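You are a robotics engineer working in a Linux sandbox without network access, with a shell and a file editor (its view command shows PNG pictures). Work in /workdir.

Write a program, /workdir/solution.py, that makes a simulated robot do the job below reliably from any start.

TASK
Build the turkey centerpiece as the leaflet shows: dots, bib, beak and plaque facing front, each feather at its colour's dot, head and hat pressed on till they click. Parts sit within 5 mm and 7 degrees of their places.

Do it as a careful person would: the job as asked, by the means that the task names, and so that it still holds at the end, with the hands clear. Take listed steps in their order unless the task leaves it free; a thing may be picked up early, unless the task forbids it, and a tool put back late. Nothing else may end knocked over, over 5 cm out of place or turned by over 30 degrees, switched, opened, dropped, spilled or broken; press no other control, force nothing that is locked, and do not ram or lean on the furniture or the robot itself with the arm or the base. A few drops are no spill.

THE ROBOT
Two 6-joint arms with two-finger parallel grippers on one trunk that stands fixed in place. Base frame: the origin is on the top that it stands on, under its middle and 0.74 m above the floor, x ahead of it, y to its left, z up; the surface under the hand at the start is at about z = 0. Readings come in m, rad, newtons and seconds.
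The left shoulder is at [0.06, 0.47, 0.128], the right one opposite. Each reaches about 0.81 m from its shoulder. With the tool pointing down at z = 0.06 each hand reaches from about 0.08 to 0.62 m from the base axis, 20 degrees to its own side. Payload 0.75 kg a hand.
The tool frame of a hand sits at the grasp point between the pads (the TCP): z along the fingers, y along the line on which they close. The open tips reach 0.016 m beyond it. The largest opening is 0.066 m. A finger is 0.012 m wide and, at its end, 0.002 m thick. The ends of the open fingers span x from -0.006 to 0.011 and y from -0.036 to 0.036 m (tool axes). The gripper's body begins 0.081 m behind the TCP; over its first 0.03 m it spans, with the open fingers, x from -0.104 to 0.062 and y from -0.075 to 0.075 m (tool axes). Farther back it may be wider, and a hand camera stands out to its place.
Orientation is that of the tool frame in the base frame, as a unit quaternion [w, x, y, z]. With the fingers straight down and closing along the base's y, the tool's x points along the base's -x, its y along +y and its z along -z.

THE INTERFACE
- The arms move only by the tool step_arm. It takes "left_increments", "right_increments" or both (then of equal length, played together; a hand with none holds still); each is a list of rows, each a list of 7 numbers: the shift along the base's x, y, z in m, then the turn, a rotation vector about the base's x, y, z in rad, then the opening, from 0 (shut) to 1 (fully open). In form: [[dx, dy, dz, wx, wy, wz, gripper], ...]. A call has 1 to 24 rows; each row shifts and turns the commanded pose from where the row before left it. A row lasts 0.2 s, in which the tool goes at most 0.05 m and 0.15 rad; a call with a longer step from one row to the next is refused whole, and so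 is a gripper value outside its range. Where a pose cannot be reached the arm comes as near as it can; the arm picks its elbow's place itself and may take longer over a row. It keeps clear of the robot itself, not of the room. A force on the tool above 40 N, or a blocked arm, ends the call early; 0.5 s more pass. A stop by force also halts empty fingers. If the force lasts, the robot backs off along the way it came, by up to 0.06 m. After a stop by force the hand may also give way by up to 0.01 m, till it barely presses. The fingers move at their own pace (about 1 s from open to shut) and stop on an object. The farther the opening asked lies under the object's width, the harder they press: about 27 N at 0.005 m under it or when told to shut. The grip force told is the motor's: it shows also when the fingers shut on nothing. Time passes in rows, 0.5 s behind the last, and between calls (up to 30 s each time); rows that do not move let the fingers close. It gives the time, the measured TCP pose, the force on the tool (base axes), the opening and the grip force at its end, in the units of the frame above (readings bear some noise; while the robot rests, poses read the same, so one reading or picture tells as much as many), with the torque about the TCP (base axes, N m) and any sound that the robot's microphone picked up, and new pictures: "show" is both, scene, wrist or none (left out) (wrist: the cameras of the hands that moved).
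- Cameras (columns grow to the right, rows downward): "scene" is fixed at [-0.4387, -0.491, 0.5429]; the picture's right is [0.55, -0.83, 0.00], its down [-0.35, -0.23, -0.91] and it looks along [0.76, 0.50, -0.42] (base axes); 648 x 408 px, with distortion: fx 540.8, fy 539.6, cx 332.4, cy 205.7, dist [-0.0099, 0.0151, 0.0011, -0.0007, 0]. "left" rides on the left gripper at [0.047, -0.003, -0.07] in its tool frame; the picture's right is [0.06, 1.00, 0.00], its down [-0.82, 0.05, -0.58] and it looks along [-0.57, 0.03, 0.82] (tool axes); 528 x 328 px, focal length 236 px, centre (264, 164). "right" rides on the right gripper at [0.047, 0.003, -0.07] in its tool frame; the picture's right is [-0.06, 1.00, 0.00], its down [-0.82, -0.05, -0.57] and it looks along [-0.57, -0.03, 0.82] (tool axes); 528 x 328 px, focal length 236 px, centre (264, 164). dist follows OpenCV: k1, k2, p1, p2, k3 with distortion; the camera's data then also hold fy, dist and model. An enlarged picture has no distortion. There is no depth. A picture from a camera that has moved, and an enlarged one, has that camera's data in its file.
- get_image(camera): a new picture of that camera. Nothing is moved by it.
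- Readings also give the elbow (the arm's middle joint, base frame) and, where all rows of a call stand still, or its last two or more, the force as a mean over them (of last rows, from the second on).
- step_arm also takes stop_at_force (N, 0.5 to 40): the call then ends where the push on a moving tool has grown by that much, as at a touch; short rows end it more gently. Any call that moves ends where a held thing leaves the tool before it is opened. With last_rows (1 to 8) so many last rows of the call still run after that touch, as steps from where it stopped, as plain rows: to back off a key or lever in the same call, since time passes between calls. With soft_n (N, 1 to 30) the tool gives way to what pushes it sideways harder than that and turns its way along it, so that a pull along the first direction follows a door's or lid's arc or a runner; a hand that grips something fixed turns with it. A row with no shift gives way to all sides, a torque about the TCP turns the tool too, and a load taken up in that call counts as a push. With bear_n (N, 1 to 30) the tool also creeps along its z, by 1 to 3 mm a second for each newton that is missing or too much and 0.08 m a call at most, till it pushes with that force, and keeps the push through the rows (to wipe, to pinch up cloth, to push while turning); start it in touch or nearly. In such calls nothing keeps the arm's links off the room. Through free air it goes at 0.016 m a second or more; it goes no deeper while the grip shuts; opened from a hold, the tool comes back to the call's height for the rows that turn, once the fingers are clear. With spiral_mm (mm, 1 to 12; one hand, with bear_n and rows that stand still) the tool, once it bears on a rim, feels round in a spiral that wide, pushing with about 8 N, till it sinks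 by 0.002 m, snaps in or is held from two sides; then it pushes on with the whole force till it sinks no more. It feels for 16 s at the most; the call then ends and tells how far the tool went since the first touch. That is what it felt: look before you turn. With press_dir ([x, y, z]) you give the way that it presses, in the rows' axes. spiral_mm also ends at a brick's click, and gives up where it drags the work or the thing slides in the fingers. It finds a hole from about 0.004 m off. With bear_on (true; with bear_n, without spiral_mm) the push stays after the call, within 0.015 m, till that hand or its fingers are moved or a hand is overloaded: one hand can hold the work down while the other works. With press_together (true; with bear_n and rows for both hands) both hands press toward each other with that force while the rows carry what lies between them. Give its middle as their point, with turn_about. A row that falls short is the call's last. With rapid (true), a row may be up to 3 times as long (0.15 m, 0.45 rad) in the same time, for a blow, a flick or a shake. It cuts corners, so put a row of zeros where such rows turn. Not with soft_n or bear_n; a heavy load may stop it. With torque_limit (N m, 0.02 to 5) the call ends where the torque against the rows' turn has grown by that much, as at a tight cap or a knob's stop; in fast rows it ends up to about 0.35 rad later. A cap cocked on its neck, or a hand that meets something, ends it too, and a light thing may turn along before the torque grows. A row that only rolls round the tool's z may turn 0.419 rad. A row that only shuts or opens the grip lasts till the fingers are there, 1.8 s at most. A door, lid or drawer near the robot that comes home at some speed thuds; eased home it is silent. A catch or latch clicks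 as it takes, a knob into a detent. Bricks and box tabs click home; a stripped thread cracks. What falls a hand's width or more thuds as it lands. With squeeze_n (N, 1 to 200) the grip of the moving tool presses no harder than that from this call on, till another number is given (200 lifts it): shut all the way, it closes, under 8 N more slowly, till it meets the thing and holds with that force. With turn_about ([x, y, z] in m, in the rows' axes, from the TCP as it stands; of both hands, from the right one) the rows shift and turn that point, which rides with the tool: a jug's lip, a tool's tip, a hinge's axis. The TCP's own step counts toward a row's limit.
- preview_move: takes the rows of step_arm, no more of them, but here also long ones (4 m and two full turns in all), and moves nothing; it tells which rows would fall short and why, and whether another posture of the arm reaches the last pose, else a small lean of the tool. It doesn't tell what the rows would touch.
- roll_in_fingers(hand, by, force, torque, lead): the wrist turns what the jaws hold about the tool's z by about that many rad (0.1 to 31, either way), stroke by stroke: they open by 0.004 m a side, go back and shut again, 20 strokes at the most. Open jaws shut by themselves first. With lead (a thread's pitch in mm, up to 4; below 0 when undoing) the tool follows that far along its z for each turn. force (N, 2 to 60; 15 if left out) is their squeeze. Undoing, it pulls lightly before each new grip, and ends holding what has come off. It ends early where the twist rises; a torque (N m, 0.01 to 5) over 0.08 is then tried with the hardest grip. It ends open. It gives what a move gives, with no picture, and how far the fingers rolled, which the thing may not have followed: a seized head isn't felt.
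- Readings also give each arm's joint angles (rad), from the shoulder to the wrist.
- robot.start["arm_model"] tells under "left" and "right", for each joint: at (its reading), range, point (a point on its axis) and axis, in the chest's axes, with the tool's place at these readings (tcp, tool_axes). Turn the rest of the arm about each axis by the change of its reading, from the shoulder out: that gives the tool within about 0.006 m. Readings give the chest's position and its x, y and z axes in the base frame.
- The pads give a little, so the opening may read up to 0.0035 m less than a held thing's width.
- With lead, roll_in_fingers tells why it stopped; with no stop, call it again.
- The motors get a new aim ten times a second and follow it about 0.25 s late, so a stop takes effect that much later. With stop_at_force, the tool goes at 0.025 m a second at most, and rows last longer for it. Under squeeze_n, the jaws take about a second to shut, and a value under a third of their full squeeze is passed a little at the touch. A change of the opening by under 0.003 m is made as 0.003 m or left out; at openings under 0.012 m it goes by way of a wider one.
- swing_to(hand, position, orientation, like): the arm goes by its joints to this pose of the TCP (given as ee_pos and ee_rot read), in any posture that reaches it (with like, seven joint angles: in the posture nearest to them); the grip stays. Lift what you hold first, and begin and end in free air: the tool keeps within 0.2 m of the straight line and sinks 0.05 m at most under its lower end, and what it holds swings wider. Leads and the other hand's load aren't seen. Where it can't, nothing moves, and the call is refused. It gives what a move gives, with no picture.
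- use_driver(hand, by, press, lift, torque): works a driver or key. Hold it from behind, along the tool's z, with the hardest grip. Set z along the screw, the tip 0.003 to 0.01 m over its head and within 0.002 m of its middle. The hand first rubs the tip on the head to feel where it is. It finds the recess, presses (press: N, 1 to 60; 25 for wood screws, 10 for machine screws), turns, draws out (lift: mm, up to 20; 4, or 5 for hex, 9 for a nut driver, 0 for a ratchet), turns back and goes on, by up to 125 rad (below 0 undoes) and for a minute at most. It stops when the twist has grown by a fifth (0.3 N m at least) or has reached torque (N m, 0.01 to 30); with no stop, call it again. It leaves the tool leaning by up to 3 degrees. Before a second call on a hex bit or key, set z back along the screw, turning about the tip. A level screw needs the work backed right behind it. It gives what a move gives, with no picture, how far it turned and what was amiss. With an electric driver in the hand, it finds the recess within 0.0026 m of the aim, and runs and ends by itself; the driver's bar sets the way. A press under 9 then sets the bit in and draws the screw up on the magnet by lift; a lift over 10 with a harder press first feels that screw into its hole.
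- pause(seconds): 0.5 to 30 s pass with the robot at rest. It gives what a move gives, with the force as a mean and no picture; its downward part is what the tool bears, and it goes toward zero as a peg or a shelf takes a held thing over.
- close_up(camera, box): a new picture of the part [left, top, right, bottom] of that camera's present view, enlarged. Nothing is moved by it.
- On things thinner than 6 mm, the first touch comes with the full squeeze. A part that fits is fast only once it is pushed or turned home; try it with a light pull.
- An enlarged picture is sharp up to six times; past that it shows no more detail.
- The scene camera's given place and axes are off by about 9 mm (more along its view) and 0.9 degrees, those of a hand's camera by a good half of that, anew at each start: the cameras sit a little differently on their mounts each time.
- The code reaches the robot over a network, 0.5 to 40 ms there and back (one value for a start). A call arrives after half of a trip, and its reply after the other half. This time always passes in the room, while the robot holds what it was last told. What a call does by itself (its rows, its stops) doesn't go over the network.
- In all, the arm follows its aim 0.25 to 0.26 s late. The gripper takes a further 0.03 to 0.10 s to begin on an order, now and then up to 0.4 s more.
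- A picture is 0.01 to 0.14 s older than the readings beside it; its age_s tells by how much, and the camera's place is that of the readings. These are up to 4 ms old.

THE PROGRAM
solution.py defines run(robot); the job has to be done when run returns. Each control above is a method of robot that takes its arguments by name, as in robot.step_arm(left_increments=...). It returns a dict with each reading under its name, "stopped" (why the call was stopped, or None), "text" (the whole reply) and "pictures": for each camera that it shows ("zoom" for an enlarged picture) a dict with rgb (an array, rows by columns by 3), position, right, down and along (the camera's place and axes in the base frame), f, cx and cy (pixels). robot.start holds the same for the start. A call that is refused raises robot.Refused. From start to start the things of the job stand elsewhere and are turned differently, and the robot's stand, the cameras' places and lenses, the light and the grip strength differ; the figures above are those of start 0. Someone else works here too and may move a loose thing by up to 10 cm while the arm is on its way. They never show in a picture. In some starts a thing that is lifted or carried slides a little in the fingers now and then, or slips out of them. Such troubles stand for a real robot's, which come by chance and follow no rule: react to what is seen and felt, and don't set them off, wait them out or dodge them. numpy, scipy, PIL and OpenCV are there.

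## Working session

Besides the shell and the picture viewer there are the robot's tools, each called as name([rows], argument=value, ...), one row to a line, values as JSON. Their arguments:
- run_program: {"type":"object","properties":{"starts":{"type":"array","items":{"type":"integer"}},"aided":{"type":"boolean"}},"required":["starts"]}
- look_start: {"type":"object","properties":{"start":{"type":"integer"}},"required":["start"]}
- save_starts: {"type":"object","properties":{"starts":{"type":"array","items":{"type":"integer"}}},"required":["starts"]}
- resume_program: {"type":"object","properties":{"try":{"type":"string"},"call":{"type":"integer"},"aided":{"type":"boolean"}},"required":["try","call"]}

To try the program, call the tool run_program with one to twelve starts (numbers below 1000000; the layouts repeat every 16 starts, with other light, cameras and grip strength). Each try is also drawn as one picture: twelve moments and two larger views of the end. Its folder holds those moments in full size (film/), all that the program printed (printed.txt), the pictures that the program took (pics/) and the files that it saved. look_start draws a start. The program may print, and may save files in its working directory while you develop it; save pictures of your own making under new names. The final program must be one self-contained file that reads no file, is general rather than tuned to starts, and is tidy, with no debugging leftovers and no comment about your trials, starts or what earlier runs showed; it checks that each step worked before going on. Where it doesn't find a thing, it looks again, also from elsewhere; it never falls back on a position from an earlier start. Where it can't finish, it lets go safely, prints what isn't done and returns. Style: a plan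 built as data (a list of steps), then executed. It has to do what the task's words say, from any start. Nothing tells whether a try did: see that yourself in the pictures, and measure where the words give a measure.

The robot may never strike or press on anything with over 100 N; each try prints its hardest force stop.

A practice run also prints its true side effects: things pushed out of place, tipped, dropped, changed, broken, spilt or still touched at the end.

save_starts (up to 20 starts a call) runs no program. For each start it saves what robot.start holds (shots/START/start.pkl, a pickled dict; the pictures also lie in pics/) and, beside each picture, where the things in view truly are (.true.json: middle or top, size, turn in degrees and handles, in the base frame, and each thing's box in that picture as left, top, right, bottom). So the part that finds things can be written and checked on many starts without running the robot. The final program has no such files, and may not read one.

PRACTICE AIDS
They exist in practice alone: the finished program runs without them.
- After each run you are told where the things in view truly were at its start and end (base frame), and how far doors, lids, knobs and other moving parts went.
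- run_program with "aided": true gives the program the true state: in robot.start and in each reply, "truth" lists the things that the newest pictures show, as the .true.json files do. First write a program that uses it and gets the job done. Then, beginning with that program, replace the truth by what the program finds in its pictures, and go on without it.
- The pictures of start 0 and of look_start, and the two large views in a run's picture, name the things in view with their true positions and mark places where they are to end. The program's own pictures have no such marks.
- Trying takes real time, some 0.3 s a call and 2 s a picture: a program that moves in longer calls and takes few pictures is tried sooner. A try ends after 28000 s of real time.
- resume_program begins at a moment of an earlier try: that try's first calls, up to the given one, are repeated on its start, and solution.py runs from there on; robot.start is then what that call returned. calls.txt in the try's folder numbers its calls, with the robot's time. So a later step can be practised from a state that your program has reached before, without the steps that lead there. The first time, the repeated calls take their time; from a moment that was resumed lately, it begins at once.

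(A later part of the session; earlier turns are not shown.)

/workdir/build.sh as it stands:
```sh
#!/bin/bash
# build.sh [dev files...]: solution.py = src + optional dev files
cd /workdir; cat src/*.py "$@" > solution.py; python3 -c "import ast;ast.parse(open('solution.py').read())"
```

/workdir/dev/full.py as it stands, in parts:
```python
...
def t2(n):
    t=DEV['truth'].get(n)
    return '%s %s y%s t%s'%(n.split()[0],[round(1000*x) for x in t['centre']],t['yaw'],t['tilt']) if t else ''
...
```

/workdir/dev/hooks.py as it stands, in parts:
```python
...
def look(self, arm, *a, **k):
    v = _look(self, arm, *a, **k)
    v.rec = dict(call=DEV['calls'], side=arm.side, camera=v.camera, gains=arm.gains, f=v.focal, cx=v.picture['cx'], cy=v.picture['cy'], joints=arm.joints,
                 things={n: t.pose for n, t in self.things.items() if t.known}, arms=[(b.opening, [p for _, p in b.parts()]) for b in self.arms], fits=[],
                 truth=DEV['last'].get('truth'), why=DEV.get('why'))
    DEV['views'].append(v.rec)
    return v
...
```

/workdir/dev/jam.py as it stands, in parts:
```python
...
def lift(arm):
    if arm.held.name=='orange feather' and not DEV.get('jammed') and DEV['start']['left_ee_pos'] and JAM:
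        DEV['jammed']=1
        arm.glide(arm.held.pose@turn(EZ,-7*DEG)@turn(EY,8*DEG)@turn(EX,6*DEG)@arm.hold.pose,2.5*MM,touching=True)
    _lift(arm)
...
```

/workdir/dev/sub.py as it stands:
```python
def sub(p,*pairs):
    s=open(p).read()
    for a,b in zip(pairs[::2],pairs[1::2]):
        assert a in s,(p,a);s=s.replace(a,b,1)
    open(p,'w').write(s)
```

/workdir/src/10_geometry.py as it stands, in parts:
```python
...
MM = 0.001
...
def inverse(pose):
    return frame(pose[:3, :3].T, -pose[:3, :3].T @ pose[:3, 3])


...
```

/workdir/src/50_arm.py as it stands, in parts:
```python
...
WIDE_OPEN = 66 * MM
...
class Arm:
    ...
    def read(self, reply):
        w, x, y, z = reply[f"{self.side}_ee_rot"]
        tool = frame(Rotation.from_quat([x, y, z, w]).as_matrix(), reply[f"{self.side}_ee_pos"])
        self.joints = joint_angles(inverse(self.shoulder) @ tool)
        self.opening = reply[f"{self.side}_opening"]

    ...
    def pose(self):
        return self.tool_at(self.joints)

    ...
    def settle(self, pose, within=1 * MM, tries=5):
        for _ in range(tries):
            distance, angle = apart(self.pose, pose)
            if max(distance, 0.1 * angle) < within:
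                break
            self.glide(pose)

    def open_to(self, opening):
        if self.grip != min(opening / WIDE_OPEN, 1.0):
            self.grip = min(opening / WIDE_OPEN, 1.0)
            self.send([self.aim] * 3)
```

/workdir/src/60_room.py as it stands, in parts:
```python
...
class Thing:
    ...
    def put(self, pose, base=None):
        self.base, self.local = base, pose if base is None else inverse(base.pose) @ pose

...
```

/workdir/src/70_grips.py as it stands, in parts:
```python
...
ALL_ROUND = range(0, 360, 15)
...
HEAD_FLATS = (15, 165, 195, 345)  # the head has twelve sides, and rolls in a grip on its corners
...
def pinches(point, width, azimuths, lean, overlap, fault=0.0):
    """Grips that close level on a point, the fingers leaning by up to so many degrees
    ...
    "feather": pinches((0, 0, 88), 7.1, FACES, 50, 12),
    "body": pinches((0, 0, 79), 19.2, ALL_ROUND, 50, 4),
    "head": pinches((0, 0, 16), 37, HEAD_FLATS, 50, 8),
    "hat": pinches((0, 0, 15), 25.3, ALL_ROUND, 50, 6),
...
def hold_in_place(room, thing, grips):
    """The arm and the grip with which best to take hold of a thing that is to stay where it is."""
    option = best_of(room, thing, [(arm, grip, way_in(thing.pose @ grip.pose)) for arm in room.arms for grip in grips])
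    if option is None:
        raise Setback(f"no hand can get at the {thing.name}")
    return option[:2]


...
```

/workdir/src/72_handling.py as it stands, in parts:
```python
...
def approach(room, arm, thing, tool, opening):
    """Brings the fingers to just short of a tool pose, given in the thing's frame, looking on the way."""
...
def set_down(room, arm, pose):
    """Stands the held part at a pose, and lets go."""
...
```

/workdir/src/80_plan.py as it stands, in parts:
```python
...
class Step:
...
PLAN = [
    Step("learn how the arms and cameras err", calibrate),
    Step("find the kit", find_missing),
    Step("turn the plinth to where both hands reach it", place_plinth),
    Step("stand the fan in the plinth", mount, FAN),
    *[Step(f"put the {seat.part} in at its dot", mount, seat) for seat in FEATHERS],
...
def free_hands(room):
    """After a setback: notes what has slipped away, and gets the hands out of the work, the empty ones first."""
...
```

```bash
cd /workdir; cat src/50_arm.py src/78_plinth.py
```

```text
# ---------------------------------------------------------------- one arm

UPPER_LENGTH, FORE_LENGTH, HAND_LENGTH = 0.30585, 0.3, 0.1997
WIDE_OPEN = 66 * MM
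ROOMY = 18 * MM
JOINT_LIMITS = np.array([[-2.2, -1.2, 0.0, -2.9, 0.25, -2.95], [2.2, 1.36, 2.6, 2.9, 2.13, 2.95]])
# How far a joint trails its command: by friction, by more friction under load, and by the load itself.
JOINT_SLACK, LOAD_SLACK, LOAD_DROOP = 0.001 * np.array([[3.6, 2.4, 6, 1.6, 1.6, 3.6], [0, 11.6, 3.3, 14, 0, 0],
                                                        [0, 23, 21, 100, 60, 0]])
JOINT_GIVE = 1 / np.array([100, 230, 230, 50, 90, 10])
JOINT_REACH = np.array([0.5, 0.55, 0.45, 0.2, 0.25, 0.12])
# How far off the readings may be: joint zeros, the arm's base, the camera on its mount.
FLAW_SIZES = np.r_[np.array([0.7, 0.7, 0.7, 2, 2, 2]) * DEG, [3 * MM] * 3, [0.4 * DEG] * 3,
                   [5 * MM] * 3, [0.5 * DEG] * 3]


class Setback(Exception):
    """Something did not go as planned; the step that was under way may be tried afresh."""


class Line:
    """Passes calls on to the robot, and counts the clicks that its microphone picks up."""

    def __init__(self, robot):
        self.robot, self.start, self.clicks = robot, robot.start, 0

    def call(self, control, **arguments):
        try:
            reply = getattr(self.robot, control)(**arguments)
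        except self.robot.Refused as refusal:
            raise Setback(f"{control} was refused: {refusal}") from refusal
        self.clicks += any(sound in str(reply.get("heard")) for sound in ("snap", "click"))
        return reply


def link_poses(joints):
    """Poses of upper arm, forearm and tool, seen from the shoulder."""
    upper = turn(EZ, joints[0]) @ turn(EY, joints[1])
    fore = upper @ shift(z=UPPER_LENGTH) @ turn(EY, joints[2]) @ turn(EZ, joints[3])
    tool = fore @ shift(z=FORE_LENGTH) @ turn(EY, joints[4]) @ turn(EZ, joints[5]) @ shift(z=HAND_LENGTH)
    return upper, fore, tool


def vertical_levers(joints):
    """Each joint's levers for upright forces: at the fingertips, and summed over the links that it bears."""
    upper, fore, tool = link_poses(joints)
    hinges = np.array([0 * EZ] * 2 + [fore[:3, 3]] * 2 + [carry(fore, FORE_LENGTH * EZ)] * 2)
    axes = np.array([EZ, upper[:3, 1], upper[:3, 1], fore[:3, 2], fore[:3, 1], tool[:3, 2]])
    places = carry(tool, [3 * MM, 0, 12 * MM]), carry(tool, [-0.01, 0, -0.12]), carry(fore, 0.15 * EZ), carry(upper, 0.2 * EZ)
    tip, hand, forearm, upper_arm = ((np.cross(place - hinges, EZ) * axes).sum(1) for place in places)
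    return tip, hand + forearm * [0, 1, 1, 0, 0, 0] + upper_arm * [0, 1, 0, 0, 0, 0]


def joint_angles(tool):
    """The elbow-up joint angles for a tool pose seen from the shoulder; a straight elbow if it is too far."""
    wrist = tool[:3, 3] - HAND_LENGTH * tool[:3, 2]
    bend = (wrist @ wrist - UPPER_LENGTH ** 2 - FORE_LENGTH ** 2) / (2 * UPPER_LENGTH * FORE_LENGTH)
    waist, elbow = np.arctan2(wrist[1], wrist[0]), np.arccos(np.clip(bend, -1, 1))
    shoulder = (np.arctan2(np.hypot(*wrist[:2]), wrist[2])
                - np.arctan2(FORE_LENGTH * np.sin(elbow), UPPER_LENGTH + FORE_LENGTH * np.cos(elbow)))
    rest = (turn(EZ, waist) @ turn(EY, shoulder + elbow)).T @ tool
    return np.array([waist, shoulder, elbow, np.arctan2(rest[1, 2], rest[0, 2]),
                     np.arccos(np.clip(rest[2, 2], -1, 1)), np.arctan2(rest[2, 1], -rest[2, 0])])


def leeway(joints):
    """How far the joints are from their limits, the elbow from stretching,
    the hand from folding onto the forearm, and the wrist from coming over the shoulder."""
    stretching = max(joints[2] - 0.4, 0.2 * (joints[2] - 0.4))
    folding = 2.1 - 0.35 * (abs(joints[5]) - 1.5) - joints[4]
    overhead = np.sin(joints[1]) + np.sin(joints[1] + joints[2]) - 0.25
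    return min((joints - JOINT_LIMITS[0]).min(), (JOINT_LIMITS[1] - joints).min(), stretching, folding, overhead)


def travel(joints, other):
    """A rough measure, in metres, of how far the arm moves between two postures."""
    return np.linalg.norm((other - joints) * JOINT_REACH, axis=-1)


def sweep(joints, other, spacing):
    return np.linspace(joints, other, int(travel(joints, other) / spacing) + 2)[1:]


class Arm:
    def __init__(self, line, side):
        self.line, self.side, self.partner = line, side, None
        start = line.start
        self.shoulder = shift(*np.add(start["chest position"], start["arm_model"][side]["point"][1]))
        self.read(start)
        picture = start["pictures"][side]
        axes = Rotation.from_matrix(np.c_[picture["right"], picture["down"], picture["along"]]).as_matrix()
        self.given_mount = inverse(self.shoulder @ link_poses(self.joints)[2]) @ frame(axes, picture["position"])
        self.set_flaws(np.zeros(len(FLAW_SIZES)))
        self.aim, self.sag = self.joints, np.zeros(6)
        self.grip = min(self.opening / WIDE_OPEN, 1.0)
        self.rest = np.array([0.25 * np.sign(self.shoulder[1, 3]), -0.2, 1.45, 0, 1.5, 0])
        self.gains = None
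        self.held = self.hold = None

    def set_flaws(self, flaws):
        self.flaws, self.zeros = flaws, flaws[:6]
        self.base, self.mount = nudge(self.shoulder, flaws[6:12]), nudge(self.given_mount, flaws[12:])

    def read(self, reply):
        w, x, y, z = reply[f"{self.side}_ee_rot"]
        tool = frame(Rotation.from_quat([x, y, z, w]).as_matrix(), reply[f"{self.side}_ee_pos"])
        self.joints = joint_angles(inverse(self.shoulder) @ tool)
        self.opening = reply[f"{self.side}_opening"]

    def take_command(self):
        """Gives the robot a known pose to count the later steps from; the hand must be in free air."""
        self.aim = self.joints + LOAD_DROOP * vertical_levers(self.joints)[1]
        tool = self.shoulder @ link_poses(self.aim)[2]
        orientation = np.roll(Rotation.from_matrix(tool[:3, :3]).as_quat(), 1).tolist()
        self.read(self.line.call("swing_to", hand=self.side, position=tool[:3, 3].tolist(), orientation=orientation))
        self.sag = np.zeros(6)

    def tool_at(self, joints):
        return self.base @ link_poses(joints + self.zeros)[2]

    @property
    def pose(self):
        return self.tool_at(self.joints)

    @property
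    def grips(self):
        """Whether the fingers stand as far apart as the hold needs."""
        return max(self.hold.width - 5 * MM, 0.4 * self.hold.width) < self.opening < self.hold.width + 3 * MM

    def joints_for(self, pose, spare=0.0):
        """The readings at which the tool truly has this pose, or None if it is out of reach."""
        joints = joint_angles(inverse(self.base) @ pose) - self.zeros
        return joints if leeway(joints) > spare else None

    def ease(self, pose):
        return leeway(joint_angles(inverse(self.base) @ pose) - self.zeros)

    def reach(self, pose):
        joints = self.joints_for(pose, -0.04)
        if joints is None:
            raise Setback(f"the {self.side} arm cannot reach that far")
        return joints

    def parts(self, joints=None, opening=None):
        """The arm's hand, forearm and upper arm as (shape, pose)."""
        upper, fore, tool = self.base @ link_poses((self.joints if joints is None else joints) + self.zeros)
        hand = hand_shape(round(self.opening if opening is None else opening, 4))
        return [(hand, tool), (FOREARM, fore), (UPPER_ARM, upper)]

    def margins(self, joints, obstacles, opening):
        """How near the arm and what it holds come to the obstacles in a posture, and how low they reach."""
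        upper, fore, tool = self.base @ link_poses(joints + self.zeros)
        hand = [PALM_POINTS, *finger_points(FINGER_POINTS, opening)]
        if self.held:
            hand.append(carry(self.held.local, self.held.shape.skin))
        points = np.r_[carry(tool, np.vstack(hand)), carry(fore, FOREARM.skin)]
        return obstacles.gap(np.r_[points, carry(upper, UPPER_ARM.skin)]), points[:, 2].min()

    def is_clear(self, joints, obstacles, floor):
        gap, lowest = self.margins(joints, obstacles, WIDE_OPEN)
        return gap > ROOMY and lowest > floor

    def send(self, aims):
        """Commands a list of postures as rows of tool steps."""
        rows = []
        for aim in aims:
            step = offset(link_poses(self.aim)[2], link_poses(aim)[2])
            count = int(max(np.linalg.norm(step[:3]) / 0.048, np.linalg.norm(step[3:]) / 0.145)) + 1
            rows += [[*map(float, step / count), float(self.grip)]] * count
            self.aim = aim
        for first in range(0, len(rows), 24):
            reply = self.line.call("step_arm", **{f"{self.side}_increments": rows[first:first + 24]})
            self.read(reply)
            self.partner.read(reply)
            if reply["stopped"] or "out of reach" in reply["text"]:
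                self.aim, self.sag = self.joints, np.zeros(6)
                raise Setback(f"the {self.side} arm was stopped: {reply['stopped'] or 'out of reach'}")

    def follow(self, path, touching=False, push=0.0):
        """Moves through postures, ready to press straight down with push newtons on what it meets.
        Each joint is led by its slack, which is given back at the end."""
        stops = np.array([self.joints, *path, path[-1], path[-1]])
        steps = np.diff(stops[:-2], axis=0)
        ways = np.sign([steps[0], *steps, steps[-1], 0 * steps[-1]]) * (abs(steps).sum(0) > 0.0007)
        tips, loads = np.swapaxes([vertical_levers(joints) for joints in stops], 0, 1)
        lead = ways * (JOINT_SLACK + LOAD_SLACK * abs(loads)) + LOAD_DROOP * loads - JOINT_GIVE * tips * push
        self.send(stops + lead + self.sag)
        if not touching:
            if travel(self.joints, path[-1]) > 35 * MM:
                raise Setback(f"the {self.side} arm did not get to where it was sent")
            self.sag = self.sag + (path[-1] - self.joints) / 2

    def glide(self, pose, spacing=8 * MM, **options):
        """Moves the tool straight to a pose."""
        self.follow(np.array([self.reach(stop) for stop in between(self.pose, pose, spacing)]), **options)

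    def settle(self, pose, within=1 * MM, tries=5):
        for _ in range(tries):
            distance, angle = apart(self.pose, pose)
            if max(distance, 0.1 * angle) < within:
                break
            self.glide(pose)

    def open_to(self, opening):
        if self.grip != min(opening / WIDE_OPEN, 1.0):
            self.grip = min(opening / WIDE_OPEN, 1.0)
            self.send([self.aim] * 3)


# ---------------------------------------------------------------- turning the plinth to where it can be worked on

def rim_of(thing):
    """Points all round the sides of a block."""
    corners = oblong(*thing.shape.points[:, :2].max(0) / MM, z=20)
    return np.vstack([np.linspace(a, b, 40) for a, b in zip(corners, np.roll(corners, -1, 0))])


def workable(room, pose):
    """Whether every part that is still to come could be brought into its seat if the plinth stood at this pose."""
    plinth, kept = room.things["plinth"], {thing: (thing.base, thing.local) for thing in room.things.values()}
    plinth.put(pose)
    try:
        for seat in [seat for seat in SEATS if not room.things[seat.part].rides_on(plinth)]:
            part, goals = room.things[seat.part], seat.goals(room)
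            start = part.pose if part.kind == "feather" else goals[0]
            if not best_of(room, part, ways_to_carry(room, part, start, goals, seat.depth)):
                return False
            part.put(goals[0], room.things[seat.base])
        return True
    finally:
        for thing, (base, local) in kept.items():
            thing.base, thing.local = base, local


def work_places(room):
    """Free poses for the plinth, the handiest first: its back to the left arm, and near to both arms."""
    plinth, shoulder = room.things["plinth"], room.arms[0].shoulder[:2, 3]
    obstacles, rim = Obstacles(room.standing(room.load_of(plinth))), rim_of(plinth)
    places = itertools.product(np.arange(0.42, 0.58, 0.01), np.arange(-77, -46, 2), np.arange(-10, 11, 5))

    def awkwardness(place):
        distance, azimuth, angle = place
        return max(distance - 0.49, 0.3 * (0.49 - distance)) + (0.08 * abs(azimuth + 59) + 0.11 * abs(angle)) * DEG

    for distance, azimuth, angle in sorted(places, key=awkwardness):
        pose = shift(*(shoulder + distance * bearing(azimuth * DEG, 0)[:2])) @ turn(EZ, (azimuth + 90 + angle) * DEG)
        if obstacles.gap(carry(pose, rim)) > 12 * MM:
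            yield pose


def slide_path(room, thing, goal):
    """Poses along a clear way over the table from the thing's place to the goal, or None."""
    obstacles, start, rim = Obstacles(room.standing(room.load_of(thing))), level(thing.pose), rim_of(thing)
    ends = np.array([[*pose[:2, 3], heading(pose)] for pose in (start, goal)])
    ends[1, 2] = ends[0, 2] + offset(start, goal)[5]
    wanted = min(11 * MM, obstacles.gap(carry(start, rim)) - 1 * MM)
    for boldness in np.linspace(0.2 * min(room.setbacks, 1), 1, 600):
        stops = np.array([ends[0], *ends + room.random.normal(size=(2, 3)) * [0.06, 0.06, 0.3] * boldness, ends[1]])
        if boldness > 0.5 and room.random.random() < 0.5:
            stops[2:, 2] -= 2 * np.pi * np.sign(ends[1, 2] - ends[0, 2])
        path = [shift(x, y) @ turn(EZ, yaw) for a, b in zip(stops, stops[1:])
                for x, y, yaw in np.linspace(a, b, int(np.linalg.norm((b - a) * [1, 1, 0.13]) / (8 * MM)) + 2)[1:]]
        if all(obstacles.gap(carry(pose, rim)) > wanted for pose in room.random.permutation(path)):
            return path
    return None


def slide(room, thing, path):
    """Slides a thing along as much of the path as one hold allows."""
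    obstacles = Obstacles(room.standing(room.load_of(thing)))

    def stretch(arm, grip):
        postures = []
        for tool in [stand_off(thing.pose @ grip.pose)] + [pose @ grip.pose for pose in path]:
            joints = arm.joints_for(tool, 0.06)
            if joints is None or arm.margins(joints, obstacles, grip.gape)[0] < 6 * MM:
                break
            if postures and abs(joints - postures[-1]).max() > 1 or arm.joints_for(stand_off(tool), 0.03) is None:
                break
            postures.append(joints)
        return postures[1:]

    holds = [(arm, grip, stretch(arm, grip)) for arm in room.arms for grip in GRIPS[thing.kind]
             if best_of(room, thing, [(arm, grip, way_in(thing.pose @ grip.pose))])]
    if not any(postures for _, _, postures in holds):
        raise Setback(f"no hand can slide the {thing.name}")
    arm, grip, postures = max(holds, key=lambda hold: len(hold[2]) * (1 - hold[1].fault / 3 + room.whim() / 3))
    take(room, arm, thing, grip)
    try:
        arm.follow(np.array(postures), touching=True)
        end = path[len(postures) - 1]
        miss = offset(level(thing.pose), end)
        arm.glide(nudge(end, miss) @ grip.pose, touching=True)
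    finally:
        let_go(arm)
        thing.put(level(thing.pose))


def is_near(pose, other, distance, angle):
    return other is not None and np.all(np.array(apart(pose, other)) < (distance, angle))


def place_plinth(room):
    """Sees to it that the plinth stands where all of its seats are within reach, sliding it stretch by stretch."""
    plinth = room.things["plinth"]
    find_missing(room)
    if is_near(plinth.pose, room.work_place, 30 * MM, 12 * DEG):
        return
    empty_hands(room)
    if len(room.load_of(plinth)) > 1 and workable(room, plinth.pose):
        room.work_place = plinth.pose
        return
    places = (pose for pose in itertools.islice(work_places(room), 120) if workable(room, pose))
    for goal in itertools.islice(places, 25):
        for _ in range(5):
            path = slide_path(room, plinth, goal)
            if path is None or is_near(plinth.pose, goal, 16 * MM, 7 * DEG):
                break
            slide(room, plinth, path)
            confirm_plinth(room, go_and_see(room, plinth, plinth.pose, []))
        if path and workable(room, plinth.pose):
            room.work_place = plinth.pose
            return
    raise Setback("the plinth cannot be brought to a place where it can be worked on")
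```

```bash
cd /workdir; cat src/62_calibration.py src/74_aligning.py dev/hooks.py dev/full.py
```

```text
# ---------------------------------------------------------------- learning how the readings err

def sighting(view, found, place, angle):
    """A fitted pose in its camera's frame, and the weights for a miss from it."""
    axes = np.kron(np.eye(2), view.camera[:3, :3].T)
    cov = axes @ found.cov @ axes.T + spread(place, angle)
    return inverse(view.camera) @ found.pose, np.linalg.cholesky(np.linalg.inv(cov)).T


def shaky(view, pose, place, angle):
    """Covariance of a thing's pose as seen by a camera whose own pose is only known so well."""
    arm = lever(pose[:3, 3] - view.camera[:3, 3])
    return arm @ spread(place, angle) @ arm.T


def adjust(room, sightings):
    """Sets both arms' flaws and the plinth's pose so as to explain the sightings best.
    A sighting is (arm, posture, pose seen, weights): of the plinth, or without a posture of the fingers."""
    plinth = room.things["plinth"]
    guess = plinth.pose if plinth.known else np.eye(4)

    def misses(values):
        for arm, flaws in zip(room.arms, values[:-3].reshape(2, -1)):
            arm.set_flaws(flaws * FLAW_SIZES)
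        pose = shift(*(guess[:2, 3] + values[-3:-1] * 0.01)) @ turn(EZ, heading(guess) + values[-1] * 0.03)
        if plinth.known:
            plinth.put(pose)
        rows = [values[:-3], values[-3:] * 0.01]
        for arm, joints, seen, weights in sightings:
            expected = inverse(arm.mount) if joints is None else inverse(arm.tool_at(joints) @ arm.mount) @ pose
            rows.append(weights @ offset(seen, expected))
        return np.concatenate(rows)

    first = np.r_[np.concatenate([arm.flaws / FLAW_SIZES for arm in room.arms]), 0, 0, 0]
    return misses(least_squares(misses, first, loss="soft_l1", f_scale=2.5, ftol=1e-3, diff_step=None).x)


def sight_fingers(room, arm):
    """Sightings of the arm's own fingertips, half shut and wide open."""
    sightings = []
    for opening in (WIDE_OPEN, 26 * MM):
        arm.open_to(opening)
        shape = hand_shape(round(arm.opening, 4))
        view = room.look(arm, carry(arm.pose, shape.solids[0].points[:4] * [[[1, 1, 1]], [[1, -1, 1]]]).reshape(-1, 3), 45)
        found = fit(view, shape, arm.pose, shaky(view, arm.pose, 5 * MM, 0.5 * DEG), rounds=5)
        if found.support > 0.7:
            sightings.append((arm, None, *sighting(view, found, 0.4 * MM, 0.3 * DEG)))
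    arm.open_to(WIDE_OPEN)
    return sightings


def varied(postures, first, count):
    """So many of the postures, as unlike as can be, in an order that makes the way short."""
    postures, chosen = np.array(postures), [first]
    for _ in range(count):
        chosen.append(postures[cdist(postures, chosen).min(1).argmax()])
    for k in range(1, count):
        chosen[k:] = sorted(chosen[k:], key=lambda joints: travel(chosen[k - 1], joints))
    return chosen[1:]


def sight_plinth(room, arm, sightings):
    """Adds sightings of the plinth from many postures of one arm, learning from each."""
    plinth, missed = room.things["plinth"], 0
    postures = room.viewpoints(arm, plinth.middle, (0.4, 0.47), (48, 62, 76))
    postures = room.clear_postures(arm, postures, arm.partner.parts())
    for count, joints in enumerate(varied(list(postures), arm.joints, 8)):
        room.go(arm, joints)
        rough = count - missed < 3
        view = room.look(arm, carry(plinth.pose, plinth.shape.points), 40 if rough else 12)
        found = room.sight(view, plinth, shaky(view, plinth.pose, 6 * MM, (3 if rough else 1.2) * DEG))
        if found.support > 0.7:
            sightings.append((arm, arm.joints, *sighting(view, found, 0.5 * MM, 0.1 * DEG)))
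            adjust(room, sightings)
        else:
            missed += 1
        if missed > 2:
            plinth.forget()
            raise Setback("the plinth is no longer where it was seen")


# ---------------------------------------------------------------- lining a held part up with its place

def watch_posts(room, arm, base, hover, tools):
    """Two postures from which the other arm sees the held part at hover and its base from different sides,
    the clearer view last. They leave room for the working arm at the given tool poses."""
    watcher, thing, spot = arm.partner, arm.held, hover[:3, 3]
    working = [arm.parts(arm.reach(tool)) + [(thing.shape, tool @ thing.local)] for tool in tools]
    hiders = arm.parts(arm.reach(hover @ inverse(thing.local))) + room.standing([thing, base])
    marks = carry(hover, thing.shape.skin), carry(base.pose, base.shape.skin)
    marks = np.vstack([room.random.choice(points[cdist(points, [spot])[:, 0] < 70 * MM], 60) for points in marks])
    postures = room.viewpoints(watcher, spot, (0.22, 0.29), (22, 34, 46, 58))
    rated = []
    for joints in room.clear_postures(watcher, postures, itertools.chain(*working), 0.1):
        view = room.bare_view(watcher, joints)
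        away = view.camera[:3, 3] - spot
        shown = in_sight(view, marks, hiders + view.arms[:1]).reshape(2, -1).mean(1).prod()
        slant = 1 - abs(unit(away)[2] - 0.55) - 0.4 * (unit(away) @ hover[:3, 0]) ** 4
        ease = 1 + 0.3 * min(leeway(joints), 0.3) - 0.1 * travel(watcher.joints, joints) + room.whim()
        rated.append((joints, unit(away), shown ** 1.4 * slant * ease / np.sqrt(np.linalg.norm(away))))
    if not rated:
        raise Setback(f"the {watcher.side} arm finds no place to watch from")
    postures, ways, merits = map(np.array, zip(*rated))
    pairs = np.outer(merits, merits) * (0.1 + np.sqrt(np.maximum(1 - (ways @ ways.T) ** 2, 0)))
    chosen = sorted(np.unravel_index(pairs.argmax(), pairs.shape), key=lambda index: merits[index])
    return postures[chosen]


class Gauge:
    """Narrows down a part's pose, at first known to within cov, by pictures that show it along with its base."""

    def __init__(self, room, part, base, cov):
        self.room, self.part, self.base, self.cov = room, part, base, cov
        self.looks = self.glimpses = 0

    @property
    def seen(self):
        return self.looks > 0 or self.glimpses > 1

    @property
    def doubt(self):
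        """The standard deviation of the part's place, in the level direction that is least well known."""
        return np.sqrt(np.linalg.eigvalsh(self.cov[:2, :2]).max()) if self.looks else np.inf

    def look(self, arm):
        """Takes one picture into account, and counts it if it shows both."""
        room, part, base = self.room, self.part, self.base
        near = carry(base.pose, base.shape.skin)
        near = near[cdist(near, [part.pose[:3, 3]])[:, 0] < part.shape.radius + 45 * MM]
        view = room.look(arm, np.r_[carry(part.pose, part.shape.points), near])
        doubt = shaky(view, base.pose, 1.5 * MM, 0.4 * DEG) + spread(1 * MM, 0.5 * DEG)
        anchor = room.sight(view, base, doubt)
        if anchor.support < 0.4:
            anchor = Fit(base.pose, 2 * doubt, doubt)
        seen_base, to_part = anchor.pose @ inverse(base.pose), lever(part.pose[:3, 3] - base.pose[:3, 3])
        depth = np.r_[part.pose[:3, 3] - view.camera[:3, 3], 0, 0, 0] * 0.012
        noise = to_part @ anchor.cov @ to_part.T + np.outer(depth, depth) + spread(0.25 * MM, 0.3 * DEG)
        found = room.sight(view, part, 1.5 * (self.cov + noise) + spread(0.8 * MM, 0.6 * DEG), seen_base @ part.pose)
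        if found.support < 0.7:
            wide = self.cov + spread(4 * MM, 5 * DEG)
            farther = room.sight(view, part, wide + noise, seen_base @ part.pose)
            if farther.support > max(found.support + 0.12, 0.65):
                found, self.cov = farther, wide
        if found.support > 0.45:
            gain = self.cov @ np.linalg.inv(self.cov + noise + found.noise)
            part.put(nudge(part.pose, gain @ offset(part.pose, inverse(seen_base) @ found.pose)), part.base)
            self.cov = self.cov - gain @ self.cov
            self.looks += anchor.support > 0 and found.support > 0.6
            self.glimpses += anchor.support > 0


# ======== dev hooks
import pickle, time
np.set_printoptions(precision=2, suppress=True, linewidth=220)
DEV = dict(views=[], calls=0, truth={}, log=[], t0=time.time())
NAMES = {'turkey plinth':'plinth','tail fan':'fan','turkey body':'body','turkey head':'head','pilgrim hat':'hat','thanks plaque':'plaque','feather holder':'holder','turkey leaflet':'leaflet'}
LOG = open('dev.txt', 'w')
def say(*a):
    print('[%d]' % DEV['calls'], *a, file=LOG, flush=True)
def note_truth(r):
    for t in r.get('truth', []) or []:
        DEV['truth'][NAMES.get(t['name'], t['name'])] = t
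class Spy:
    def __init__(s, robot):
        s.r = robot; s.start = DEV["start"] = robot.start; s.Refused = robot.Refused; note_truth(robot.start)
    def __getattr__(s, n):
        f = getattr(s.r, n)
        def call(**a):
            r = f(**a); DEV['calls'] += 1; DEV['last'] = r; note_truth(r)
            if 'left_ft_force' in r: DEV['felt'] = r
            DEV['log'].append((n, a, {k: v for k, v in r.items() if k not in ('pictures', 'text')}))
            return r
        return call
def true_pose(name):
    t = DEV['truth'][name]
    P = shift(*t['centre'][:2], t['foot_top_z'][0]) @ turn(EZ, t['yaw'] * DEG)
    return P @ shift(y=5 * MM) if name == 'head' else P
_look = Room.look
def look(self, arm, *a, **k):
    v = _look(self, arm, *a, **k)
    v.rec = dict(call=DEV['calls'], side=arm.side, camera=v.camera, gains=arm.gains, f=v.focal, cx=v.picture['cx'], cy=v.picture['cy'], joints=arm.joints,
                 things={n: t.pose for n, t in self.things.items() if t.known}, arms=[(b.opening, [p for _, p in b.parts()]) for b in self.arms], fits=[],
                 truth=DEV['last'].get('truth'), why=DEV.get('why'))
    DEV['views'].append(v.rec)
    return v
Room.look = look
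_sight = Room.sight
def sight(self, view, thing, cov, pose=None):
    f = _sight(self, view, thing, cov, pose); p = thing.pose if pose is None else pose
    view.rec['fits'].append((thing.name, p, cov, f.pose, f.cov, f.support, f.noise)); e = offset(p, f.pose)
    if not DEV.get('quiet'): say('   sight', thing.name, view.rec['side'], 'sup %.2f' % f.support, e[:3] / MM, e[3:] / DEG)
    return f
Room.sight = sight
_follow=Arm.follow
def follow(arm,path,touching=False,push=0.):
    q0,sag=arm.joints,arm.sag;h=_follow(arm,path,touching,push)
    DEV.setdefault('moves',[]).append(dict(call=DEV['calls'],side=arm.side,q0=q0,path=path,q=arm.joints,sag=sag,touching=touching,held=arm.held and arm.held.kind));return h
Arm.follow=follow
def dump():
    pickle.dump(DEV.get('moves'),open('moves.pkl','wb'))
    pickle.dump(DEV['views'], open('views.pkl', 'wb')); pickle.dump((DEV['log'], DEV['truth']), open('log.pkl', 'wb'))
    say('cpu %.0f s, wall %.0f s' % (time.process_time(), time.time() - DEV['t0']))
run2=run
def run(robot):
    try: run2(Spy(robot))
    except Setback as e: say('SETBACK', e); print('SETBACK', e)
    finally: dump()
# dev: logging around the real program
DEV['quiet']=1
def t2(n):
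    t=DEV['truth'].get(n)
    return '%s %s y%s t%s'%(n.split()[0],[round(1000*x) for x in t['centre']],t['yaw'],t['tilt']) if t else ''
def mm(e): return np.r_[e[:3]/MM,e[3:]/DEG].round(1)
def logged(owner,name,after=None,before=None):
    f=owner[name] if isinstance(owner,dict) else getattr(owner,name)
    def g(*a,**k):
        if before: say(*before(*a,**k))
        try: r=f(*a,**k)
        except Setback as e:
            if not getattr(e,'said',0): say('!! SETBACK in',name,':',e);e.said=1
            raise
        if after: say(*after(r,*a,**k))
        return r
    owner.__setitem__(name,g) if isinstance(owner,dict) else setattr(owner,name,g)
G_=globals()
logged(G_,'carry_out',before=lambda room,step,*a:('== %s'%step.job,'t %.0f cpu %.0f'%(DEV.get('felt',{}).get('t',0),time.process_time())))
logged(G_,'identify',lambda r,room,t,g:(' identify',t.name,g[:2,3],r,'sup %.2f'%(DEV['views'][-1]['fits'][-1][5] if DEV['views'][-1]['fits'] else -1)))
logged(G_,'take',lambda r,room,arm,t,g:(' took',t.name,arm.side,'lean %.0f op %.1f'%(np.degrees(np.arccos(-g.pose[2,2])),arm.opening/MM)))
logged(G_,'recheck',lambda r,room,arm,t,d:('   recheck',*['sup %.2f %s'%(f[5],mm(offset(*f[1:4:2]))) for f in DEV['views'][-1]['fits'][-2:]],'lean %.1f/%s'%(np.degrees(np.arccos(min(1,t.pose[2,2]))),DEV['truth'].get(t.name,{}).get('tilt'))))
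logged(G_,'set_down',lambda r,room,arm,p:(' set down',p[:2,3]))
logged(G_,'slide',before=lambda room,t,path:(' slide',len(path),mm(offset(t.pose,path[-1]))[[0,1,5]],'to',path[-1][:2,3]))
logged(G_,'track_plinth',lambda r,room,arm,*a:('   plinth sup %.2f'%DEV['views'][-1]['fits'][-1][5],mm(offset(*DEV['views'][-1]['fits'][-1][1:4:2]))[[0,1,5]]))
logged(G_,'examine',lambda r,room,seat,*a,**k:(' examine',seat.part,mm(seat.miss(room)),t2(seat.part)))
logged(G_,'bear_down',lambda r,room,arm,tool:(' bear',r,arm.side,mm(offset(tool,arm.pose))[:3]))
logged(Step,'do');logged(G_,'free_hands');logged(G_,'put_back',before=lambda room,arm,**k:(' put back',arm.held.name))
for c in(Seating,PegSeating): logged(c,'insert',lambda r,s:(' insert',s.part.kind,'IN' if r else 'OUT',mm(s.seat.miss(s.room)),t2(s.part.name)))
logged(PegSeating,'base_follows',lambda r,s:('   follows',r,t2(s.base.name)))
logged(PegSeating,'line_up',lambda r,s,*a:('   lined',r,(s.miss/MM).round(1),t2(s.part.name),t2(s.base.name)))
_glook=Gauge.look
def glook(g,arm):
    p=g.part.pose;n=g.looks;_glook(g,arm);R=p[:3,:3];e=offset(p,g.part.pose);F=DEV['views'][-1]['fits']
    say('   cmp',arm.side[0],'sup',*['%.2f'%f[5] for f in F],mm(np.r_[e[:3]@R,e[3:]@R]),'' if g.looks>n else 'UNCOUNTED')
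Gauge.look=glook
_dump=dump
def dump():
    try:
        P={'plinth':true_pose('plinth')};T=Room(type('R',(),dict(start=DEV['start']))).things;out=[];bad=0
        for s in SEATS:
            P[s.part]=G=P[s.base]@s.pose;t=DEV['truth'][s.part];d=(np.array(t['centre'])-carry(G,T[s.part].shape.centre))@G[:3,:3]/MM
            lean=abs(COLOURS.index(s.part.split()[0])-3)*20 if 'feather' in s.part else 0
            y=0 if s.part=='hat' else (t['yaw']-heading(G)/DEG+180/s.turns)%(360/s.turns)-180/s.turns
            ok=np.linalg.norm(d)<5 and abs(y)<7 and abs(t['tilt']-lean)<7;bad+=not ok
            out.append('%s%s %.1f/%.0f/%d'%('' if ok else '**',s.part[:3],np.linalg.norm(d),y,t['tilt']-lean))
        say('VERDICT','BAD' if bad else 'OK',*out);print('BAD' if bad else 'OK',*out)
    except KeyError as e: say('no truth',e)
    _dump()
_bring=bring
def bring(room,arm,tool):
    n=len(DEV['moves']);_bring(room,arm,tool);P=[arm.tool_at(q)@arm.held.local for m in DEV['moves'][n:] if m['side']==arm.side for q in m['path']]
    if P and arm.held.kind!='feather': say(' bring',arm.held.kind,'n',len(P),'z %d'%(1000*np.median([p[2,3] for p in P])),'tilt %d'%np.median([np.degrees(np.arccos(min(1,p[2,2]))) for p in P]))
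logged(G_,'still_stands',lambda r,room,arm,base:('   stands',r,*['%.2f'%f[5] for f in DEV['views'][-1]['fits']],mm(offset(*DEV['views'][-1]['fits'][-1][1:4:2])),t2(base.name),t2(arm.held.name)))
```

```bash
cd /workdir; cat dev/slides.py; python3 dev/slides.py 02 03 2>&1 | tail -70
```

```text
# slides.py PREFIXES: how far each part was found from where it was gripped, at the first line-up
import sys,glob,re,numpy as np
for run in sorted(d for p in sys.argv[1:] for d in glob.glob('runs/'+p+'*')):
    out=[];cur=None
    for l in open(run+'/dev.txt'):
        m=re.search(r'took (\w+)',l)
        if m: cur=[m[1],np.zeros(6),l.split(']')[0][1:]]
        m=re.search(r'cmp .*?\[(.*?)\]',l)
        if m and cur: cur[1]+=np.array(m[1].split(),float)
        if cur and ('insert' in l or 'lined' in l):
            e=cur[1]
            if np.linalg.norm(e[:3])>6 or np.linalg.norm(e[3:5])>6: out.append('%s@%s %s'%(cur[0],cur[2],e.round().astype(int).tolist()))
            cur=None
    if out: print(run[5:],*out)
021_start2 yellow@223 [-8, 2, 2, 0, 7, 2]
021_start3 orange@308 [0, -1, -6, 0, 1, 0] red@340 [-3, 1, -5, -1, 1, 0]
021_start5 green@239 [2, -3, -6, 0, -2, 0]
022_start0 yellow@207 [0, 0, -6, 0, 0, 0] purple@380 [-7, -1, -4, 1, 2, 0]
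022_start1 teal@457 [18, -1, -1, 0, -10, 0] pink@488 [-6, 2, -4, -1, 5, 0] plaque@690 [6, 0, 3, -1, -1, 0]
022_start13 plaque@588 [-7, -3, 1, -1, 1, 0]
022_start2 fan@166 [-3, 0, -6, 0, 2, 0] orange@263 [3, 2, -7, 0, -1, 0] teal@358 [4, -1, -5, 0, -1, 0] pink@391 [1, -3, -6, 0, 1, 1]
022_start6 head@507 [0, 1, 1, -5, 5, -6]
023_start1 purple@843 [6, 0, -4, -1, -4, 1] hat@1077 [-4, -3, -4, 0, -1, 0]
023_start7 orange@294 [3, 0, -6, 0, 0, 5]
024_start10 red@332 [8, 0, -3, -1, -4, 0] pink@433 [-9, 0, -5, -1, 6, 0]
024_start14 fan@180 [-6, 1, -3, 0, 2, 0] purple@343 [9, 1, -9, -1, -4, 0]
024_start8 orange@290 [3, -1, -11, 0, -2, 0]
025_start22 orange@284 [8, 0, -2, 0, -3, 0]
025_start26 orange@271 [-6, -1, -6, 1, 2, 1] pink@402 [-8, 2, -6, -1, 4, 0]
027_start34 orange@271 [6, 2, -3, 0, -2, 0]
027_start38 yellow@209 [-2, -1, -7, 0, 1, 0] red@322 [5, 1, -5, 0, -1, 1] teal@390 [7, 0, -6, 0, -4, 0]
027_start39 orange@269 [1, 0, -11, 0, 2, 1]
027_start40 purple@340 [6, 0, 1, 0, -4, 1] body@436 [-6, -4, -1, -3, 3, 0]
027_start41 fan@197 [0, 0, -7, 0, 0, 0] yellow@230 [-6, 0, -9, 0, 3, 0] orange@295 [-3, -2, -9, 0, 2, 0] pink@422 [7, -1, -7, 1, -2, 1] hat@542 [-1, -1, -7, -1, 0, -2]
028_start36 purple@398 [6, 1, -5, 0, -4, 0]
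028_start48 purple@325 [-5, 2, -3, 1, 2, 0]
029_start49 orange@222 [5, 0, -5, 0, -3, 1] red@257 [4, 1, -8, 0, -2, 0]
030_start17 fan@172 [4, 0, -6, 0, -3, 0] orange@219 [-59, 1, 3, 0, 41, 2]
030_start49 pink@271 [1, 0, -7, 0, 2, 1]
031_start17 orange@204 [-6, 1, -11, 0, 3, 0]
032_start49 plaque@606 [-2, -1, -6, 0, 8, 0]
032_start53 orange@302 [5, 2, -5, 0, -1, 1] body@463 [-3, -3, -6, -2, 1, -2]
032_start56 red@323 [8, 0, -9, -1, -3, -1]
032_start57 green@270 [-5, -1, -6, 1, 3, 0]
032_start81 yellow@219 [-3, -3, -7, 1, 1, 0] red@318 [5, -1, -7, 0, -3, 0]
```

```bash
cd /workdir; cat dev/jam.py; cat dev/sub.py; cat > dev/bodygrip.py <<'EOF'
# dev: tries belly grips on the body
def trial(room):
    body=room.things['body']
    for az in ((0,180),(45,225,135,315),(60,240,120,300),(90,270)):
        grips=pinches((0,0,38),55,az,40,8)
        grips=[replace(g,width=56*MM) for g in grips]
        try:
            arm,grip=hold_in_place(room,body,grips)
            approach(room,arm,body,grip.pose,WIDE_OPEN)
            arm.settle(body.pose@grip.pose);room.look(arm)
            a=t2('body');arm.open_to(0);room.look(arm)
            print(az,arm.side,'op %.1f'%(arm.opening/MM),a,'->',t2('body'))
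            arm.held,arm.hold=body,grip;body.home=body.pose;body.put(arm.pose@inverse(grip.pose),arm)
            lift(arm);room.look(arm);print('   lifted',t2('body'),'op %.1f'%(arm.opening/MM))
            set_down(room,arm,body.home);room.look(arm);print('   down',t2('body'))
        except Setback as e: print(az,e);free_hands(room)
PLAN[:]=[PLAN[0],PLAN[1],Step('trial',trial),PLAN[-1]]
EOF
./build.sh dev/hooks.py dev/full.py dev/bodygrip.py
```

```text
# dev: orange first, twisted so that it jams
_lift=lift
def lift(arm):
    if arm.held.name=='orange feather' and not DEV.get('jammed') and DEV['start']['left_ee_pos'] and JAM:
        DEV['jammed']=1
        arm.glide(arm.held.pose@turn(EZ,-7*DEG)@turn(EY,8*DEG)@turn(EX,6*DEG)@arm.hold.pose,2.5*MM,touching=True)
    _lift(arm)
JAM=1
PLAN[3:-1]=[PLAN[3],PLAN[6],PLAN[10]]
def sub(p,*pairs):
    s=open(p).read()
    for a,b in zip(pairs[::2],pairs[1::2]):
        assert a in s,(p,a);s=s.replace(a,b,1)
    open(p,'w').write(s)
```

run_program(starts=[2], aided=true)

```text
start 2: the program ran to its end; ended at 424 s after 228 calls; force stops 0; side effects: none; picture: runs/033_start2/film.png
truly, at the start (base frame, m): turkey plinth middle [0.262, -0.075, 0.016], turned 177.0 degrees; tail fan middle [0.376, -0.269, 0.041], turned -85.0 degrees; purple feather middle [0.371, 0.201, 0.066], turned -118.0 degrees; red feather middle [0.277, 0.216, 0.066], turned -118.0 degrees; orange feather middle [0.336, 0.325, 0.066], turned -118.0 degrees; yellow feather middle [0.341, 0.146, 0.066], turned -118.0 degrees; green feather middle [0.247, 0.162, 0.066], turned -118.0 degrees; teal feather middle [0.4, 0.255, 0.066], turned -118.0 degrees; pink feather middle [0.306, 0.271, 0.066], turned -118.0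 degrees; turkey body middle [0.524, -0.294, 0.045], turned 156.0 degrees; thanks plaque middle [0.163, -0.338, 0.018], turned -75.0 degrees; turkey head middle [0.265, -0.228, 0.021], turned -22.0 degrees; pilgrim hat middle [0.268, -0.367, 0.014], turned 84.0 degrees; feather holder middle [0.331, 0.222, 0.013], turned -118.0 degrees; turkey leaflet middle [0.621, 0.215, 0.133], turned -88.0 degrees
truly, at the end (base frame, m): turkey plinth middle [0.262, -0.075, 0.016], turned 177.0 degrees; tail fan middle [0.376, -0.269, 0.041], turned -85.0 degrees; purple feather middle [0.371, 0.201, 0.066], turned -118.0 degrees; red feather middle [0.277, 0.216, 0.066], turned -118.0 degrees; orange feather middle [0.336, 0.325, 0.066], turned -118.0 degrees; yellow feather middle [0.341, 0.146, 0.066], turned -118.0 degrees; green feather middle [0.247, 0.162, 0.066], turned -118.0 degrees; teal feather middle [0.4, 0.255, 0.066], turned -118.0 degrees; pink feather middle [0.306, 0.271, 0.066], turned -118.0 degrees; turkey body middle [0.524, -0.294, 0.045], turned 156.0 degrees; thanks plaque middle [0.163, -0.338, 0.018], turned -75.0 degrees; turkey head middle [0.265, -0.228, 0.021], turned -22.0 degrees; pilgrim hat middle [0.268, -0.367, 0.014], turned 84.0 degrees; yellow tempera bottle middle [0.685, -0.5, 0.071], turned 0.0 degrees
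(0, 180) right op 54.1 body [524, -294, 45] y156.0 t0 -> body [523, -293, 46] y156.0 t0
   lifted body [525, -293, 75] y156.0 t0 op 54.1
   down body [524, -294, 45] y156.0 t0
(45, 225, 135, 315) right op 51.1 body [524, -294, 45] y156.0 t0 -> body [525, -294, 46] y156.0 t0
   lifted body [525, -293, 74] y156.0 t0 op 51.1
   down body [523, -295, 45] y156.0 t0
(60, 240, 120, 300) right op 49.9 body [523, -295, 45] y156.0 t0 -> body [523, -295, 46] y156.0 t0
   lifted body [522, -295, 75] y156.0 t0 op 49.9
   down body [522, -294, 45] y156.0 t0
(90, 270) right op 48.6 body [522, -294, 45] y156.0 t0 -> body [524, -293, 46] y156.0 t0
   lifted body [522, -294, 75] y156.0 t0 op 48.6
   down body [524, -294, 45] y156.0 t0
The turkey is built.
BAD **fan 182.2/98/0 **yel 298.0/65/0 **gre 299.7/65/-20 **ora 464.6/65/-20 **red 357.1/65/-40 **pur 338.1/65/-60 **tea 437.6/65/-40 **pin 420.4/65/-60 **bod 343.6/-21/0 **hea 191.4/161/0 **hat 325.6/0/0 **pla 339.3/108/0
```

```bash
cd /workdir; python3 - <<'EOF'
exec(open('/workdir/dev/sub.py').read())
sub('src/70_grips.py',
 '''    "body": pinches((0, 0, 79), 19.2, ALL_ROUND, 50, 4),
    "head": pinches((0, 0, 16), 37, HEAD_FLATS, 50, 8),''',
 '''    "body": pinches((0, 0, 39), 52, ALL_ROUND, 50, 13) + pinches((0, 0, 79), 19.2, ALL_ROUND, 50, 4, 1.5),
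    "head": pinches((0, 0, 16), 37, HEAD_FLATS, 50, 10),''')
EOF
cat dev/fakeall.sh; timeout 560 dev/fakeall.sh 2>&1 | tail -20; grep -h "took body\|took head\|bring body\|bring head" /tmp/fake/*/dev.txt | awk '{$1="";printf "%s |", $0; if(NR%4==0)print ""}'
```

```text
#!/bin/bash
# kinematic dry runs of all layouts, summarised
cd /workdir; seq ${1:-0} ${2:-15} | xargs -P2 -I{} sh -c 'python3 dev/fake.py {} > /tmp/fake_{}.out 2>&1'
for s in $(seq ${1:-0} ${2:-15}); do echo "$s: $(grep -h 'slide' /tmp/fake/$s/dev.txt | sed 's/.*slide//' | tr '\n' ';' | cut -c1-90) leans $(grep took /tmp/fake/$s/dev.txt | awk '{for(i=1;i<=NF;i++) if($i=="lean") printf "%s%s ",substr($(i-1),1,1),$(i+1)}') $(tail -1 /tmp/fake/$s/dev.txt)"; grep -hv '^BAD\|^The turkey\|click home' /tmp/fake_$s.out | cut -c1-130 | uniq -c | head -4; done
12:  leans  [134] cpu 4 s, wall 3 s
      1 (0, 180) right op 49.0 body [246, -222, 45] y-93.0 t0 -> body [246, -222, 45] y-93.0 t0
      1    lifted body [246, -222, 45] y-93.0 t0 op 49.0
      1    down body [246, -222, 45] y-93.0 t0
      1 (45, 225, 135, 315) right op 49.0 body [246, -222, 45] y-93.0 t0 -> body [246, -222, 45] y-93.0 t0
13:  leans  [134] cpu 3 s, wall 3 s
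      1 (0, 180) right op 49.0 body [231, -478, 45] y-168.0 t0 -> body [231, -478, 45] y-168.0 t0
      1    lifted body [231, -478, 45] y-168.0 t0 op 49.0
      1    down body [231, -478, 45] y-168.0 t0
      1 (45, 225, 135, 315) right op 49.0 body [231, -478, 45] y-168.0 t0 -> body [231, -478, 45] y-168.0 t0
14:  leans  [128] cpu 3 s, wall 3 s
      1 (0, 180) left op 49.0 body [465, 97, 45] y55.0 t0 -> body [465, 97, 45] y55.0 t0
      1    lifted body [465, 97, 45] y55.0 t0 op 49.0
      1    down body [465, 97, 45] y55.0 t0
      1 (45, 225, 135, 315) left op 49.0 body [465, 97, 45] y55.0 t0 -> body [465, 97, 45] y55.0 t0
15:  leans  [137] cpu 3 s, wall 3 s
      1 (0, 180) right op 49.0 body [493, -372, 45] y27.0 t0 -> body [493, -372, 45] y27.0 t0
      1    lifted body [493, -372, 45] y27.0 t0 op 49.0
      1    down body [493, -372, 45] y27.0 t0
      1 (45, 225, 135, 315) right op 49.0 body [493, -372, 45] y27.0 t0 -> body [493, -372, 45] y27.0 t0
 bring body n 3 z 39 tilt 0 | bring body n 3 z 40 tilt 0 | bring body n 3 z 39 tilt 0 | bring body n 3 z 40 tilt 0 |
 bring body n 3 z 40 tilt 0 | bring body n 3 z 40 tilt 0 | bring body n 3 z 39 tilt 0 | bring body n 3 z 40 tilt 0 |
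 bring body n 4 z 44 tilt 0 | bring body n 4 z 44 tilt 0 | bring body n 4 z 45 tilt 0 | bring body n 4 z 44 tilt 0 |
 bring body n 3 z 39 tilt 0 | bring body n 3 z 40 tilt 0 | bring body n 3 z 40 tilt 0 | bring body n 3 z 39 tilt 0 |
 bring body n 3 z 39 tilt 0 | bring body n 3 z 39 tilt 0 | bring body n 3 z 39 tilt 0 | bring body n 3 z 39 tilt 0 |
 bring body n 4 z 44 tilt 0 | bring body n 4 z 44 tilt 0 | bring body n 4 z 44 tilt 0 | bring body n 4 z 45 tilt 0 |
 bring body n 3 z 39 tilt 0 | bring body n 3 z 40 tilt 0 | bring body n 3 z 39 tilt 0 | bring body n 3 z 39 tilt 0 |
 bring body n 3 z 40 tilt 0 | bring body n 3 z 40 tilt 0 | bring body n 3 z 39 tilt 0 | bring body n 3 z 40 tilt 0 |
 bring body n 3 z 40 tilt 0 | bring body n 3 z 39 tilt 0 | bring body n 3 z 40 tilt 0 | bring body n 3 z 40 tilt 0 |
 bring body n 3 z 39 tilt 0 | bring body n 3 z 39 tilt 0 | bring body n 3 z 39 tilt 0 | bring body n 3 z 40 tilt 0 |
 bring body n 4 z 45 tilt 0 | bring body n 4 z 44 tilt 0 | bring body n 4 z 44 tilt 0 | bring body n 4 z 44 tilt 0 |
 bring body n 3 z 39 tilt 0 | bring body n 3 z 40 tilt 0 | bring body n 3 z 39 tilt 0 | bring body n 3 z 40 tilt 0 |
 bring body n 3 z 39 tilt 0 | bring body n 3 z 39 tilt 0 | bring body n 3 z 39 tilt 0 | bring body n 3 z 39 tilt 0 |
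 bring body n 4 z 44 tilt 0 | bring body n 4 z 45 tilt 0 | bring body n 4 z 44 tilt 0 | bring body n 4 z 44 tilt 0 |
 bring body n 3 z 39 tilt 0 | bring body n 3 z 39 tilt 0 | bring body n 3 z 40 tilt 0 | bring body n 3 z 40 tilt 0 |
 bring body n 3 z 39 tilt 0 | bring body n 3 z 39 tilt 0 | bring body n 3 z 40 tilt 0 | bring body n 3 z 39 tilt 0 |
```

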